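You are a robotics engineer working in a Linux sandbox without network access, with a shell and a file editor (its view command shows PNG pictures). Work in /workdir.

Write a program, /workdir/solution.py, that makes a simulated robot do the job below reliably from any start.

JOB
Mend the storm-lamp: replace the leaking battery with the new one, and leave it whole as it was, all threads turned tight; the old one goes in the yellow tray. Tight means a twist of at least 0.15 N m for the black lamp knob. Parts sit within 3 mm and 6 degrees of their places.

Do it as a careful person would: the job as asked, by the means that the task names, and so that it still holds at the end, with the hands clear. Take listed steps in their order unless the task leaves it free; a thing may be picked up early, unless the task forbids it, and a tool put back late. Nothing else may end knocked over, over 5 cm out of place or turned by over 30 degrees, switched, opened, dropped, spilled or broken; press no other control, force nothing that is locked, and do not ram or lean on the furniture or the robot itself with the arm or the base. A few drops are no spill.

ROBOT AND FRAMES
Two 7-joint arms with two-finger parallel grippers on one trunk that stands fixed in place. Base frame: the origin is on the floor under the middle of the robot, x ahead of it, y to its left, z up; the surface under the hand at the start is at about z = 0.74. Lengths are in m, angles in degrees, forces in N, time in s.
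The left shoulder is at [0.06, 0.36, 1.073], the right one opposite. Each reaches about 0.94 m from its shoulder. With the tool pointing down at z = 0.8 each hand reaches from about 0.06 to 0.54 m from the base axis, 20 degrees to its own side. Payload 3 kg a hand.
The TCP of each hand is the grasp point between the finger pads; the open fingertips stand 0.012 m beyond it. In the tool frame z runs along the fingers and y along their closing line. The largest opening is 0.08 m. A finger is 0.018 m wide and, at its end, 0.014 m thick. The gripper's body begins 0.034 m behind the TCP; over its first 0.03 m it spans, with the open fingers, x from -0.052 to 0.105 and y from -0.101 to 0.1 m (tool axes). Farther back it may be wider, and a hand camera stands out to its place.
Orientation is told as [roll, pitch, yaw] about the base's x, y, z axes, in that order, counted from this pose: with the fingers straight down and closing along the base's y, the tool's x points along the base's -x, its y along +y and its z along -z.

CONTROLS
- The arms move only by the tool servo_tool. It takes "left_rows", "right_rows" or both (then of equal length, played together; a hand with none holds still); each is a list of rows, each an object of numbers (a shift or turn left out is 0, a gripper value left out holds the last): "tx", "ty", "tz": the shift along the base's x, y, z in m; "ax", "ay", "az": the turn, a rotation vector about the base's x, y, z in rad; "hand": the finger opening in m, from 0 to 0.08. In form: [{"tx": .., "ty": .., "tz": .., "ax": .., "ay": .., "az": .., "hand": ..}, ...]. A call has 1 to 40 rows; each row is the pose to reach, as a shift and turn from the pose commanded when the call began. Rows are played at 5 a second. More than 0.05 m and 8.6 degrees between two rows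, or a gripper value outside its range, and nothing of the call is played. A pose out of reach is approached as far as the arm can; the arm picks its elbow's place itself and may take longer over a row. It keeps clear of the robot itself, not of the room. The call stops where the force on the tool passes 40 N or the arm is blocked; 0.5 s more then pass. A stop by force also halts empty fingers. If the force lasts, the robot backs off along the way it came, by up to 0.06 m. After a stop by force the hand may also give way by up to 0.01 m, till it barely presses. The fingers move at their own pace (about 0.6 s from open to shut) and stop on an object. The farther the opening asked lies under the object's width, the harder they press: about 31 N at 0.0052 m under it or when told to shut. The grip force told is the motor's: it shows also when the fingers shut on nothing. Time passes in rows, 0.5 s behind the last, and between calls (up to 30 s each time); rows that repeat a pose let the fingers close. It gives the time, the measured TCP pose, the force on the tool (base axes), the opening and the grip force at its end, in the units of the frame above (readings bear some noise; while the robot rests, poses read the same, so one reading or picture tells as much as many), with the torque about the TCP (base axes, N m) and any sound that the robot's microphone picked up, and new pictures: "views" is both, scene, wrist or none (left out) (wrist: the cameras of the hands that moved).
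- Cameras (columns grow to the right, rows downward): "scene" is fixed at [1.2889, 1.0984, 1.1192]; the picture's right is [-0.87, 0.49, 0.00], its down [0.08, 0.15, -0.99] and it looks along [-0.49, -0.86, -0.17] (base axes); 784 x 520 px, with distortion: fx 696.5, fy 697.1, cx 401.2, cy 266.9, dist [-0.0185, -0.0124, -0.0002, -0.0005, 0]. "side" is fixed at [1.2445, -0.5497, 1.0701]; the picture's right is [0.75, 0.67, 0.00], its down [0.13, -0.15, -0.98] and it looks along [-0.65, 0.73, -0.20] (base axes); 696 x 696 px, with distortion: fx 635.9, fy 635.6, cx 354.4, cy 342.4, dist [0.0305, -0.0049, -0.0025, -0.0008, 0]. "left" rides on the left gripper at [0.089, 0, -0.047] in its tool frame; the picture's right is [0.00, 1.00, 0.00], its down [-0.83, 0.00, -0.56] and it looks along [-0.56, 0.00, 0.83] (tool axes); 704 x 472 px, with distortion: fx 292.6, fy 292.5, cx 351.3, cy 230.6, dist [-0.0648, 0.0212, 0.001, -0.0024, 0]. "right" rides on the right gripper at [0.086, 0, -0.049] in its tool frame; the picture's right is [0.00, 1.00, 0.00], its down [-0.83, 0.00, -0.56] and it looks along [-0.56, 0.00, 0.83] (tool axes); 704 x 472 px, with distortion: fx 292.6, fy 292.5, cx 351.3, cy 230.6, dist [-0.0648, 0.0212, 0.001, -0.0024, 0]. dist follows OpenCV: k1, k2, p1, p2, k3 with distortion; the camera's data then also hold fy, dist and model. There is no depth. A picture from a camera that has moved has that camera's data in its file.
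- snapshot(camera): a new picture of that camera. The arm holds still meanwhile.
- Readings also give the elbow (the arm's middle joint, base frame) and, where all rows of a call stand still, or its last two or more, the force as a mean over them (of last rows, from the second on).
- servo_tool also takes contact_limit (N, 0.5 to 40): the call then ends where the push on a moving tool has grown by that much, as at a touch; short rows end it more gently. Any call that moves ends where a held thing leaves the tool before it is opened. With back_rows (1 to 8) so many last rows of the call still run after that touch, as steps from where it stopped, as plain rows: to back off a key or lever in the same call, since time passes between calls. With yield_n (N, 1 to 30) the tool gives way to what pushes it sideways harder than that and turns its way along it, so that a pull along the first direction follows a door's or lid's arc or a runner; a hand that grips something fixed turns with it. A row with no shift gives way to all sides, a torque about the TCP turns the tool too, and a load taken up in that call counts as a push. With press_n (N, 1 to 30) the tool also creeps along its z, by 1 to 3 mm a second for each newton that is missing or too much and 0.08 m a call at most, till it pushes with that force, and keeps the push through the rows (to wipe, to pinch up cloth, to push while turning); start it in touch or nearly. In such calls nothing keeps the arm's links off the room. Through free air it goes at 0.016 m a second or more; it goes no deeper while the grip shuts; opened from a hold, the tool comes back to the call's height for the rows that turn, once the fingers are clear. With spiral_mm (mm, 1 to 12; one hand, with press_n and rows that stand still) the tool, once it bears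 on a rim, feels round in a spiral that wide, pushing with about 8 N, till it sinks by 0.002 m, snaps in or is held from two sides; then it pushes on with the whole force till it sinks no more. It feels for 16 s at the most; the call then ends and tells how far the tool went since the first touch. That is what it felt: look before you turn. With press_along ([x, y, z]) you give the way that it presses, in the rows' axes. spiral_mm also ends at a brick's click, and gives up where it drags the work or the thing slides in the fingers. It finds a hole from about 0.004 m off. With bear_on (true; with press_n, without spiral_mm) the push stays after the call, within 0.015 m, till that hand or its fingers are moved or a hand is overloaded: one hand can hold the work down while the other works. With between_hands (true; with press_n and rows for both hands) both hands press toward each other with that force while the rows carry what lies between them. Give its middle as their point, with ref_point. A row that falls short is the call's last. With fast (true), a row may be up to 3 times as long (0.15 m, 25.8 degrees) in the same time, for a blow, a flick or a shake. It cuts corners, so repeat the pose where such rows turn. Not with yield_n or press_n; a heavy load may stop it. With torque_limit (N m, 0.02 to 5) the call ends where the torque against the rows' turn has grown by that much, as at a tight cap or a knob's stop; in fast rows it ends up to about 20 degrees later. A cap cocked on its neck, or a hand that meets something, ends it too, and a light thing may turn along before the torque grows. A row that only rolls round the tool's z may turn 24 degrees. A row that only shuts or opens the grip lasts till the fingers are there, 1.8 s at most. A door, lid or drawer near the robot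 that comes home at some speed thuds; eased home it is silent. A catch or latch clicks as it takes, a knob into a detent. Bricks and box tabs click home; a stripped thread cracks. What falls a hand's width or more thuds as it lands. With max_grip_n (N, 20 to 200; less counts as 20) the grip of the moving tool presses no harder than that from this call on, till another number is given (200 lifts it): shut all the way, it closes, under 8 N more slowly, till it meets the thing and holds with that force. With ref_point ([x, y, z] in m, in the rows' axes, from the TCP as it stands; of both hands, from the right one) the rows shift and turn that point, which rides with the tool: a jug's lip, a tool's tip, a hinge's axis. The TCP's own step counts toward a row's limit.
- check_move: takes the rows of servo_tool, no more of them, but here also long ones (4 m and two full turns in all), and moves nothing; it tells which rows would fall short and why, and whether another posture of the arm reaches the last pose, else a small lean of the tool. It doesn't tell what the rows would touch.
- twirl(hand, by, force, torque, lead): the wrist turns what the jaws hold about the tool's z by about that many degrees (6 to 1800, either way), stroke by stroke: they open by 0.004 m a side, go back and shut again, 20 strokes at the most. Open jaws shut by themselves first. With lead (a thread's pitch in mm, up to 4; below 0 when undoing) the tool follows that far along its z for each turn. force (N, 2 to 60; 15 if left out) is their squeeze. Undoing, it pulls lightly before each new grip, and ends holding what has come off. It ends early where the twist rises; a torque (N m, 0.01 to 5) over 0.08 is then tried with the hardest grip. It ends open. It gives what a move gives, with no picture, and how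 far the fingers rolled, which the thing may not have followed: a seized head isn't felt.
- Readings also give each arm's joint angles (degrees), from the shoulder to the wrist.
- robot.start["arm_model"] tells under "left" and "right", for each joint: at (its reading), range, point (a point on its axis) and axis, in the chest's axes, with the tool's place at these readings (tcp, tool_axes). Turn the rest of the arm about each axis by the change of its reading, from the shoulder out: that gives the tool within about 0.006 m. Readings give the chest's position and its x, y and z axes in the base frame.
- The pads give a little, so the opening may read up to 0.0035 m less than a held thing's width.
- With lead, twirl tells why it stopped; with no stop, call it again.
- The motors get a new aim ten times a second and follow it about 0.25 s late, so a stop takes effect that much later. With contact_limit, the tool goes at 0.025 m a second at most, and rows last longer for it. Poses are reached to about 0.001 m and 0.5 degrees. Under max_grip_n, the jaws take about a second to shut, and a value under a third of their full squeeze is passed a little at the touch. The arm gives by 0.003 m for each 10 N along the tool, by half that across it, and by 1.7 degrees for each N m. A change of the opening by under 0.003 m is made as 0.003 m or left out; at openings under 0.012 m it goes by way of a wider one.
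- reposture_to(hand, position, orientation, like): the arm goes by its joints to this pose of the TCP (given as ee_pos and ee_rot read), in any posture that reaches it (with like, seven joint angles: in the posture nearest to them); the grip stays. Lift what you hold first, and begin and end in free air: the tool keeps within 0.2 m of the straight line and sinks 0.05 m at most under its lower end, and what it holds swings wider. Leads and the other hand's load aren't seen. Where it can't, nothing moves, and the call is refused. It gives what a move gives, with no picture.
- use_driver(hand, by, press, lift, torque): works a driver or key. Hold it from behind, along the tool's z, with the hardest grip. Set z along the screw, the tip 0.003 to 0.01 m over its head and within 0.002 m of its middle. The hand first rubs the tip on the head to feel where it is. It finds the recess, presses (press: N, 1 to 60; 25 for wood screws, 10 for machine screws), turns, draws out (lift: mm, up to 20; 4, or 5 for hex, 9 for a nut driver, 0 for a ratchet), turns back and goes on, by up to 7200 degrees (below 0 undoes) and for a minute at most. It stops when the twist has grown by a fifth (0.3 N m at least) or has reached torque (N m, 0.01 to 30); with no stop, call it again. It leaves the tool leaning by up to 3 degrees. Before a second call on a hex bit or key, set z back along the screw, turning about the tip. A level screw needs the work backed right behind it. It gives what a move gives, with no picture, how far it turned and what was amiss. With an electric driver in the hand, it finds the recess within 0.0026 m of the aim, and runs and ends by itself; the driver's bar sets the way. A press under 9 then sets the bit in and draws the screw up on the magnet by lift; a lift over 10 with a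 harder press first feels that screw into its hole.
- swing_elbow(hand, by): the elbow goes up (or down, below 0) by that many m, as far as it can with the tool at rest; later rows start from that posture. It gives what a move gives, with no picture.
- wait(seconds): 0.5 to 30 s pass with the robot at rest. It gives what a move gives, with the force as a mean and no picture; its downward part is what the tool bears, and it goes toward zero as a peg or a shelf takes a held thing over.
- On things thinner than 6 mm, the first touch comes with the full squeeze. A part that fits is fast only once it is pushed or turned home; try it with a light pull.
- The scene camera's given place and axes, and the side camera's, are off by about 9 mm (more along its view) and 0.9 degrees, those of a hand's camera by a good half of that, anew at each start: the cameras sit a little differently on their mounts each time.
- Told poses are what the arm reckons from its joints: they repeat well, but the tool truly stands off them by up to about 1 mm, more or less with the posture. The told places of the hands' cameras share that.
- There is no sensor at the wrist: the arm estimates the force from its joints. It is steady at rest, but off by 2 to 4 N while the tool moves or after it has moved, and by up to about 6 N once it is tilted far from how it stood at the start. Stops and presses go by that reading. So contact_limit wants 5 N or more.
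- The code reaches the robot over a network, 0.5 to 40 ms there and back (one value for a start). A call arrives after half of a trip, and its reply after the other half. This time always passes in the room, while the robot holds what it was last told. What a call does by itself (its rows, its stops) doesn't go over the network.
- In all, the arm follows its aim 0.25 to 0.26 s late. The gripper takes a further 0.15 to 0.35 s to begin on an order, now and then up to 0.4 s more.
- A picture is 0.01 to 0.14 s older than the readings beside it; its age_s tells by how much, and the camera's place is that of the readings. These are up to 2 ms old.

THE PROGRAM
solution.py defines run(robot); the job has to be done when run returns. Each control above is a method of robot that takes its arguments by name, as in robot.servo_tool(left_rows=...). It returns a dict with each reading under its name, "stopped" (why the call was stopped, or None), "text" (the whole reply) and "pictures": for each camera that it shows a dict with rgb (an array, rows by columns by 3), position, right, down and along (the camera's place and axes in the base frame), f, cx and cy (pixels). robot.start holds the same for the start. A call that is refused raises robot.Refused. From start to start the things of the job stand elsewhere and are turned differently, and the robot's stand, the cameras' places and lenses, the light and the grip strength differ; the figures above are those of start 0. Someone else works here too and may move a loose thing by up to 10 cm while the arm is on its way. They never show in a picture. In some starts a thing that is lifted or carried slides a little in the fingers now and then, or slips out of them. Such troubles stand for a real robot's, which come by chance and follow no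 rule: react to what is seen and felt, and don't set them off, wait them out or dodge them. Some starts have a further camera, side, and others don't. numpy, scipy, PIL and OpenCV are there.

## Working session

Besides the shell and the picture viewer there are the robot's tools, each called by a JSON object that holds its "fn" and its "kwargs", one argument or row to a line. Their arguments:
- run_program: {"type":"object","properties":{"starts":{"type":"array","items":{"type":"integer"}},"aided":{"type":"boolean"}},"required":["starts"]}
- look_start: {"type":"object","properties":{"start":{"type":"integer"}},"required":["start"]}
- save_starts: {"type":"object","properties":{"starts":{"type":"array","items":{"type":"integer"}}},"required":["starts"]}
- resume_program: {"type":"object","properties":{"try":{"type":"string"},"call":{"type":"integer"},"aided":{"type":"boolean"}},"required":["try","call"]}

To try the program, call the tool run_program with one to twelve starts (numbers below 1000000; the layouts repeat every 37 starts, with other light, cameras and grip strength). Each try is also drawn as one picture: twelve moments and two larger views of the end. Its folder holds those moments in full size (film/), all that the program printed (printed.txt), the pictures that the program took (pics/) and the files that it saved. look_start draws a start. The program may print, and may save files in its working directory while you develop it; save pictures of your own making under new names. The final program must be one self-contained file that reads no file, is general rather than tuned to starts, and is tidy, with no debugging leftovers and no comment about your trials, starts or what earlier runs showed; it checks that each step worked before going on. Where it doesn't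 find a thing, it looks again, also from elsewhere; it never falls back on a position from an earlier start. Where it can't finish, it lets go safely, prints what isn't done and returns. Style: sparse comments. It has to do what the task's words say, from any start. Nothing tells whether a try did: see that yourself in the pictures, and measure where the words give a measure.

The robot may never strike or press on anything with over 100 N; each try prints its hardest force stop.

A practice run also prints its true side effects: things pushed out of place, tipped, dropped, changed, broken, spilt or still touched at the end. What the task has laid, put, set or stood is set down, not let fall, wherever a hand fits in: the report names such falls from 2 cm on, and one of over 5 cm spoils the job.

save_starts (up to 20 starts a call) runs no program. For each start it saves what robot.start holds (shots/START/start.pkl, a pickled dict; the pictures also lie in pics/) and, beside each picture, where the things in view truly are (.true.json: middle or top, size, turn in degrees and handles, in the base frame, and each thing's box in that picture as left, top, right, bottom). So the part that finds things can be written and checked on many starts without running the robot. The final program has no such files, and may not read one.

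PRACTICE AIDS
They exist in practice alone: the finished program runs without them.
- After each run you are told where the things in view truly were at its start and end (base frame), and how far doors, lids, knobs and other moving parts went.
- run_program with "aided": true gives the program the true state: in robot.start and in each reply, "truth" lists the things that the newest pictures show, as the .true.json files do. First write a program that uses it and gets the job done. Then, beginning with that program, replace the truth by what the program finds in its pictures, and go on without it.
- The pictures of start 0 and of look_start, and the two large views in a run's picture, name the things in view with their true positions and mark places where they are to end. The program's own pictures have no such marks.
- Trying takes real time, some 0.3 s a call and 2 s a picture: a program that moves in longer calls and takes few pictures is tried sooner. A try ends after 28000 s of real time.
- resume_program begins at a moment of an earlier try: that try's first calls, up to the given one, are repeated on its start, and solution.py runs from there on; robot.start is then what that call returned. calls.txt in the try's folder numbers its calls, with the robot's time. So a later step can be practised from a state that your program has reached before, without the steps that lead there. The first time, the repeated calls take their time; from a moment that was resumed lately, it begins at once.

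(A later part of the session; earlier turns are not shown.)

View /workdir/dev/m.png

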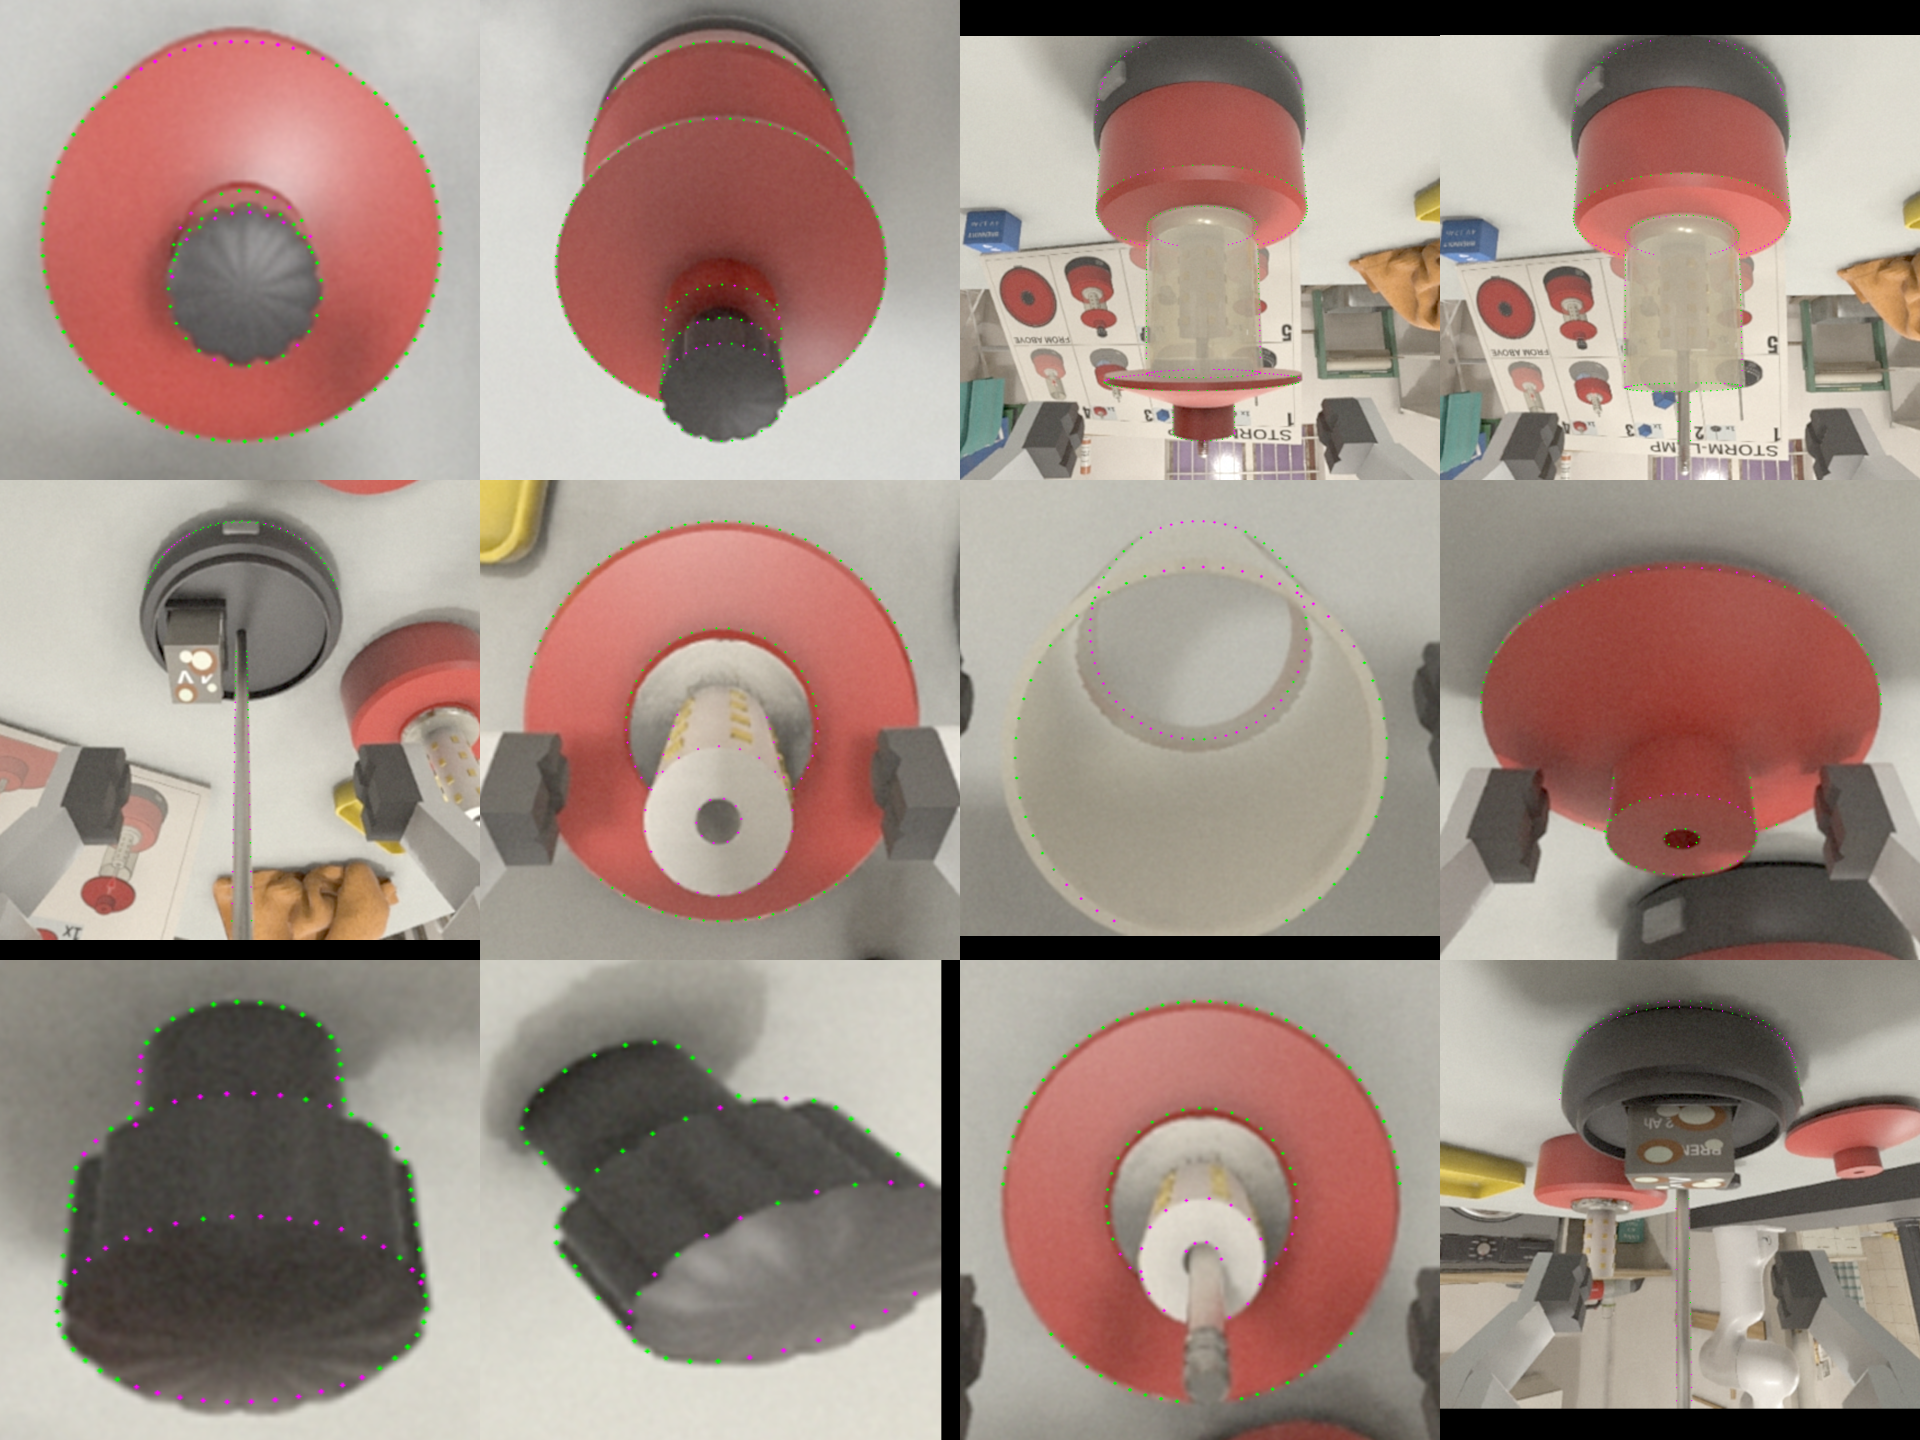

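```bash
cd /workdir && wc -l src/* dev/*.py && cat src/10_geometry.py src/20_model.py
```

```text
  122 src/10_geometry.py
  141 src/20_model.py
  266 src/30_arm.py
  177 src/40_vision.py
   67 dev/ba.py
   12 dev/cams.py
   15 dev/db.py
   14 dev/e1.py
   38 dev/e10.py
   22 dev/e11.py
   20 dev/e12.py
   18 dev/e13.py
   28 dev/e14.py
   11 dev/e2.py
   23 dev/e3.py
   15 dev/e4.py
   31 dev/e5.py
   24 dev/e6.py
   21 dev/e7.py
   19 dev/e8.py
   15 dev/e9.py
   20 dev/f1.py
   31 dev/h_survey.py
   11 dev/k1.py
   34 dev/k2.py
   19 dev/k3.py
   19 dev/k4.py
   56 dev/kin.py
   15 dev/leaf.py
   13 dev/mont.py
   11 dev/pm.py
    9 dev/sm.py
   16 dev/summ.py
   15 dev/v1.py
   14 dev/v2.py
   44 dev/vlib.py
   46 dev/xlib.py
 1472 total
"""Mend the storm-lamp: strip it, swap the battery, rebuild it and tighten the knob."""
import itertools

import cv2
import numpy as np
from scipy import ndimage
from scipy.spatial import ConvexHull
from scipy.spatial.transform import Rotation

TABLE = 0.74
UP = np.array([0.0, 0.0, 1.0])
DOWN = np.diag([-1.0, 1.0, -1.0])


class Trouble(Exception):
    """A step could not be done."""


class Dropped(Trouble):
    """The held thing has left the fingers."""


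# ---------------------------------------------------------------- geometry

def rot(axis, degrees):
    angle = np.radians(np.asarray(degrees, float))
    i, j = {"x": (1, 2), "y": (2, 0), "z": (0, 1)}[axis]
    R = np.zeros(angle.shape + (3, 3))
    R[..., 3 - i - j, 3 - i - j] = 1
    R[..., i, i] = R[..., j, j] = np.cos(angle)
    R[..., j, i] = np.sin(angle)
    R[..., i, j] = -np.sin(angle)
    return R


def rotvec(R):
    return Rotation.from_matrix(R).as_rotvec()


def rotmat(vector):
    return Rotation.from_rotvec(vector).as_matrix()


def pose(position=(0, 0, 0), R=None):
    T = np.eye(4)
    T[:3, 3] = position
    if R is not None:
        T[:3, :3] = R
    return T


def inverse(T):
    return np.linalg.inv(T)


def apply(T, points):
    return points @ T[:3, :3].T + T[:3, 3]


def shifted(T, by):
    return pose(T[:3, 3] + by, T[:3, :3])


def raised(T, by):
    return shifted(T, by * UP)


def turned(T, degrees):
    return pose(T[:3, 3], rot("z", degrees) @ T[:3, :3])


def upright(x, y, yaw=0.0, z=TABLE):
    return pose((x, y, z), rot("z", yaw))


def tool(yaw, lean=0.0):
    """Tool orientation; with a positive lean the camera is on the hand's upper side."""
    return rot("z", yaw) @ rot("y", lean) @ DOWN


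def heading(T):
    return np.degrees(np.arctan2(-T[0, 1], T[1, 1]))


def tilt(T):
    return np.degrees(np.arccos(np.clip(T[2, 2], -1, 1)))


def wrap(degrees):
    return (degrees + 180) % 360 - 180


def norm(v):
    return np.sqrt(np.sum(np.square(v), -1))


def unit(v):
    return v / np.maximum(norm(v), 1e-12)[..., None]


def apart(A, B):
    return norm(A[:3, 3] - B[:3, 3])


def between(A, B, step, degrees, turn=None):
    """Poses from A (left out) to B; turn chooses the way round about the vertical."""
    if turn is None:
        turn = wrap(heading(B) - heading(A))
    swing = rotvec(rot("z", -turn) @ B[:3, :3] @ A[:3, :3].T)
    count = int(np.ceil(max(apart(A, B) / step, (abs(turn) + np.degrees(norm(swing))) / degrees, 1e-9)))
    return [pose(A[:3, 3] + t * (B[:3, 3] - A[:3, 3]), rot("z", t * turn) @ rotmat(t * swing) @ A[:3, :3])
            for t in np.arange(1, count + 1) / count]


def circle(count):
    angle = np.arange(count) * 2 * np.pi / count
    return np.stack([np.cos(angle), np.sin(angle), 0 * angle], -1)


def extrude(across, along):
    return np.hypot(np.maximum(across, 0), np.maximum(along, 0)) + np.minimum(np.maximum(across, along), 0)


# ---------------------------------------------------------------- the things on the table
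# Each shape has its origin in the middle of its foot.

def block(half_x, half_y, low, high, x=0.0, y=0.0):
    return np.array([(x + i * half_x, y + j * half_y, z) for z in (low, high)
                     for i, j in ((1, 1), (-1, 1), (-1, -1), (1, -1))])


def loop(corners):
    return list(zip(corners, np.roll(corners, -1, 0)))


class Shape:
    """Convex pieces, which hide and obstruct, and the rims, walls and straight edges that a camera sees."""

    def __init__(self, colour, profile=(), rims=(), pieces=(), edges=(), marks=()):
        self.colour, self.rims, self.edges, self.marks = colour, rims, edges, marks
        self.drums = [(max(r0, r1), z0, z1) for (r0, z0), (r1, z1) in zip(profile, profile[1:]) if z1 > z0]
        self.walls = [(a, b) for a, b in zip(profile, profile[1:]) if abs(b[0] - a[0]) < 0.3 * (b[1] - a[1])]
        self.boxes = [(p.min(0), p.max(0)) for p in pieces]
        cones = [np.vstack([circle(24) * r0 + z0 * UP, circle(24) * r1 + z1 * UP])
                 for (r0, z0), (r1, z1) in zip(profile, profile[1:]) if z1 > z0]
        self.planes = [np.unique(ConvexHull(p).equations.round(6), axis=0) for p in cones + list(pieces)]
        skin = [circle(int(5 + 240 * r * k)) * r * k + z * UP for r, low, high in self.drums for k in (1, 0.5)
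                for z in np.linspace(low, high, 2 + int((high - low) / 0.04))[:1 if k < 1 else None]]
        skin += [np.array(list(itertools.product(*np.linspace(low, high, 3).T))) for low, high in self.boxes]
        self.skin = np.vstack(skin)
        self.radius, self.height = norm(self.skin[:, :2]).max(), self.skin[:, 2].max()

    def distance(self, p):
        found = [extrude(np.hypot(p[..., 0], p[..., 1]) - r, abs(p[..., 2] - (low + high) / 2) - (high - low) / 2)
                 for r, low, high in self.drums]
        for low, high in self.boxes:
            out = np.abs(p - (low + high) / 2) - (high - low) / 2
            found.append(extrude(extrude(out[..., 0], out[..., 1]), out[..., 2]))
        return np.min(found, 0)

    def outline(self, eye, spacing):
        """Points on the edges as seen from the eye, each with its direction and a point inside the edge."""
        found = []
        for r, z in self.rims:
            ring = circle(int(np.clip(2 * np.pi * r / spacing, 10, 90)))
            found.append((ring * r + z * UP, np.cross(UP, ring), 0 * ring + z * UP))
        lines = [(a, b, inner) for inner, edges in self.edges for a, b in edges]
        for (r0, z0), (r1, z1) in self.walls:
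            graze = (r0 + (r1 - r0) * (eye[2] - z0) / (z1 - z0)) / (norm(eye[:2]) + 1e-9)
            for side in (1, -1) if abs(graze) < 0.8 else ():
                out = rot("z", np.degrees(np.arctan2(eye[1], eye[0]) + side * np.arccos(graze)))[:, 0]
                lines.append((r0 * out + z0 * UP, r1 * out + z1 * UP, (z0 + z1) / 2 * UP))
        for a, b, inner in lines:
            seen = norm(np.cross(b - a, unit(eye - (a + b) / 2)))
            if seen > 0.25 * norm(b - a):
                count = int(np.clip(seen / spacing, 1, 30))
                points = a + (0.08 + 0.84 * (np.arange(count)[:, None] + 0.5) / count) * (b - a)
                found.append((points, 0 * points + unit(b - a), 0 * points + inner))
        return [np.vstack(column) for column in zip(*found)]


class Leaflet(Shape):
    HALF_WIDTH = 0.21
    SECTION = np.array([(-0.0965, 0), (0.0965, 0), (0.056, 0.265)])

    def __init__(self):
        corners = np.array([(x, y, z) for x in (self.HALF_WIDTH, -self.HALF_WIDTH) for y, z in self.SECTION])
        face = corners[[0, 2, 5, 3]]
        super().__init__(None, pieces=[corners], edges=[(face.mean(0), loop(face))], marks=(0, 0.265))

    def distance(self, p):
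        edges, inside = [], True
        for a, b in loop(self.SECTION):
            e, d = b - a, p[..., 1:] - a
            edges.append(norm(d - np.clip(d @ e / (e @ e), 0, 1)[..., None] * e))
            inside = inside & (e[0] * d[..., 1] > e[1] * d[..., 0])
        return extrude(np.where(inside, -1, 1) * np.min(edges, 0), abs(p[..., 0]) - self.HALF_WIDTH)


def battery_shape(colour):
    c = block(0.013, 0.020, 0, 0.034)
    return Shape(colour, pieces=[c], edges=[(c.mean(0), loop(c[:4]) + loop(c[4:]) + list(zip(c[:4], c[4:])))],
                 marks=(0.034,))


POCKET = 0.024
SHAPES = {
    "base": Shape("dark", [(0.057, 0), (0.059, 0.008), (0.059, 0.02), (0.056, 0.026), (0.003, 0.026), (0.003, 0.182)],
                  rims=[(0.057, 0), (0.059, 0.008), (0.059, 0.02)], marks=(0.02,)),
    "housing": Shape("red", [(0.055, 0), (0.055, 0.04), (0.052, 0.043), (0.012, 0.043), (0.012, 0.1)],
                     rims=[(0.055, 0), (0.055, 0.04), (0.012, 0.1), (0.00375, 0.1)], marks=(0.04,)),
    "globe": Shape(None, [(0.029, 0), (0.029, 0.075)], rims=[(0.029, 0), (0.029, 0.075)], marks=(0, 0.075)),
    "hood": Shape("red", [(0.047, 0), (0.047, 0.002), (0.015, 0.019), (0.015, 0.035)],
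                  rims=[(0.047, 0), (0.047, 0.002), (0.015, 0.035), (0.00375, 0.035)], marks=(0.002,)),
    "knob": Shape("dark", [(0.008, 0), (0.008, 0.01), (0.0135, 0.01), (0.0135, 0.024)],
                  rims=[(0.008, 0), (0.0135, 0.01), (0.0135, 0.024)], marks=(0.01, 0.024)),
    "old battery": battery_shape(None),
    "new battery": battery_shape("blue"),
    "tray": Shape("yellow", pieces=[block(0.06, 0.045, 0, 0.022)],
                  edges=[(0.022 * UP, loop(block(0.06, 0.045, 0, 0.022)[4:]))], marks=(0.022,)),
    "leaflet": Leaflet(),
}
# Height of each part's foot over the foot of the base, in the whole lamp.
SEATS = {"housing": 0.026, "globe": 0.068, "hood": 0.136, "knob": 0.171}


class Body:
    def __init__(self, name, T):
        self.name, self.pose, self.shape = name, T, SHAPES[name]

    @property
    def xy(self):
        return self.pose[:2, 3]

    def local(self, points):
        return (points - self.pose[:3, 3]) @ self.pose[:3, :3]

    def distance(self, points):
        return self.shape.distance(self.local(points))


def blocked(planes, points, eye, margin):
    """Which points a convex piece, grown by the margin, hides from the eye."""
    at = points @ planes[:, :3].T + planes[:, 3] - margin
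    rate = (eye - points) @ planes[:, :3].T
    t = -at / np.where(abs(rate) < 1e-12, 1e-12, rate)
    return np.where(rate < 0, t, 0).max(-1, initial=0) < np.where(rate >= 0, t, 1).min(-1, initial=1)


class World:
    def __init__(self):
        self.bodies = {}
        self.carried = None
        self.floor = TABLE + 0.29

    def distance(self, points, skip=()):
        """Distance from the points to the nearest obstacle that is not named in skip."""
        found = [np.full(points.shape[:-1], 1.0)]
        if "table" not in skip:
            found.append(points[..., 2] - self.floor)
        found += [b.distance(points) for b in self.bodies.values() if b.name not in skip and b.name != self.carried]
        return np.min(found, 0)
```

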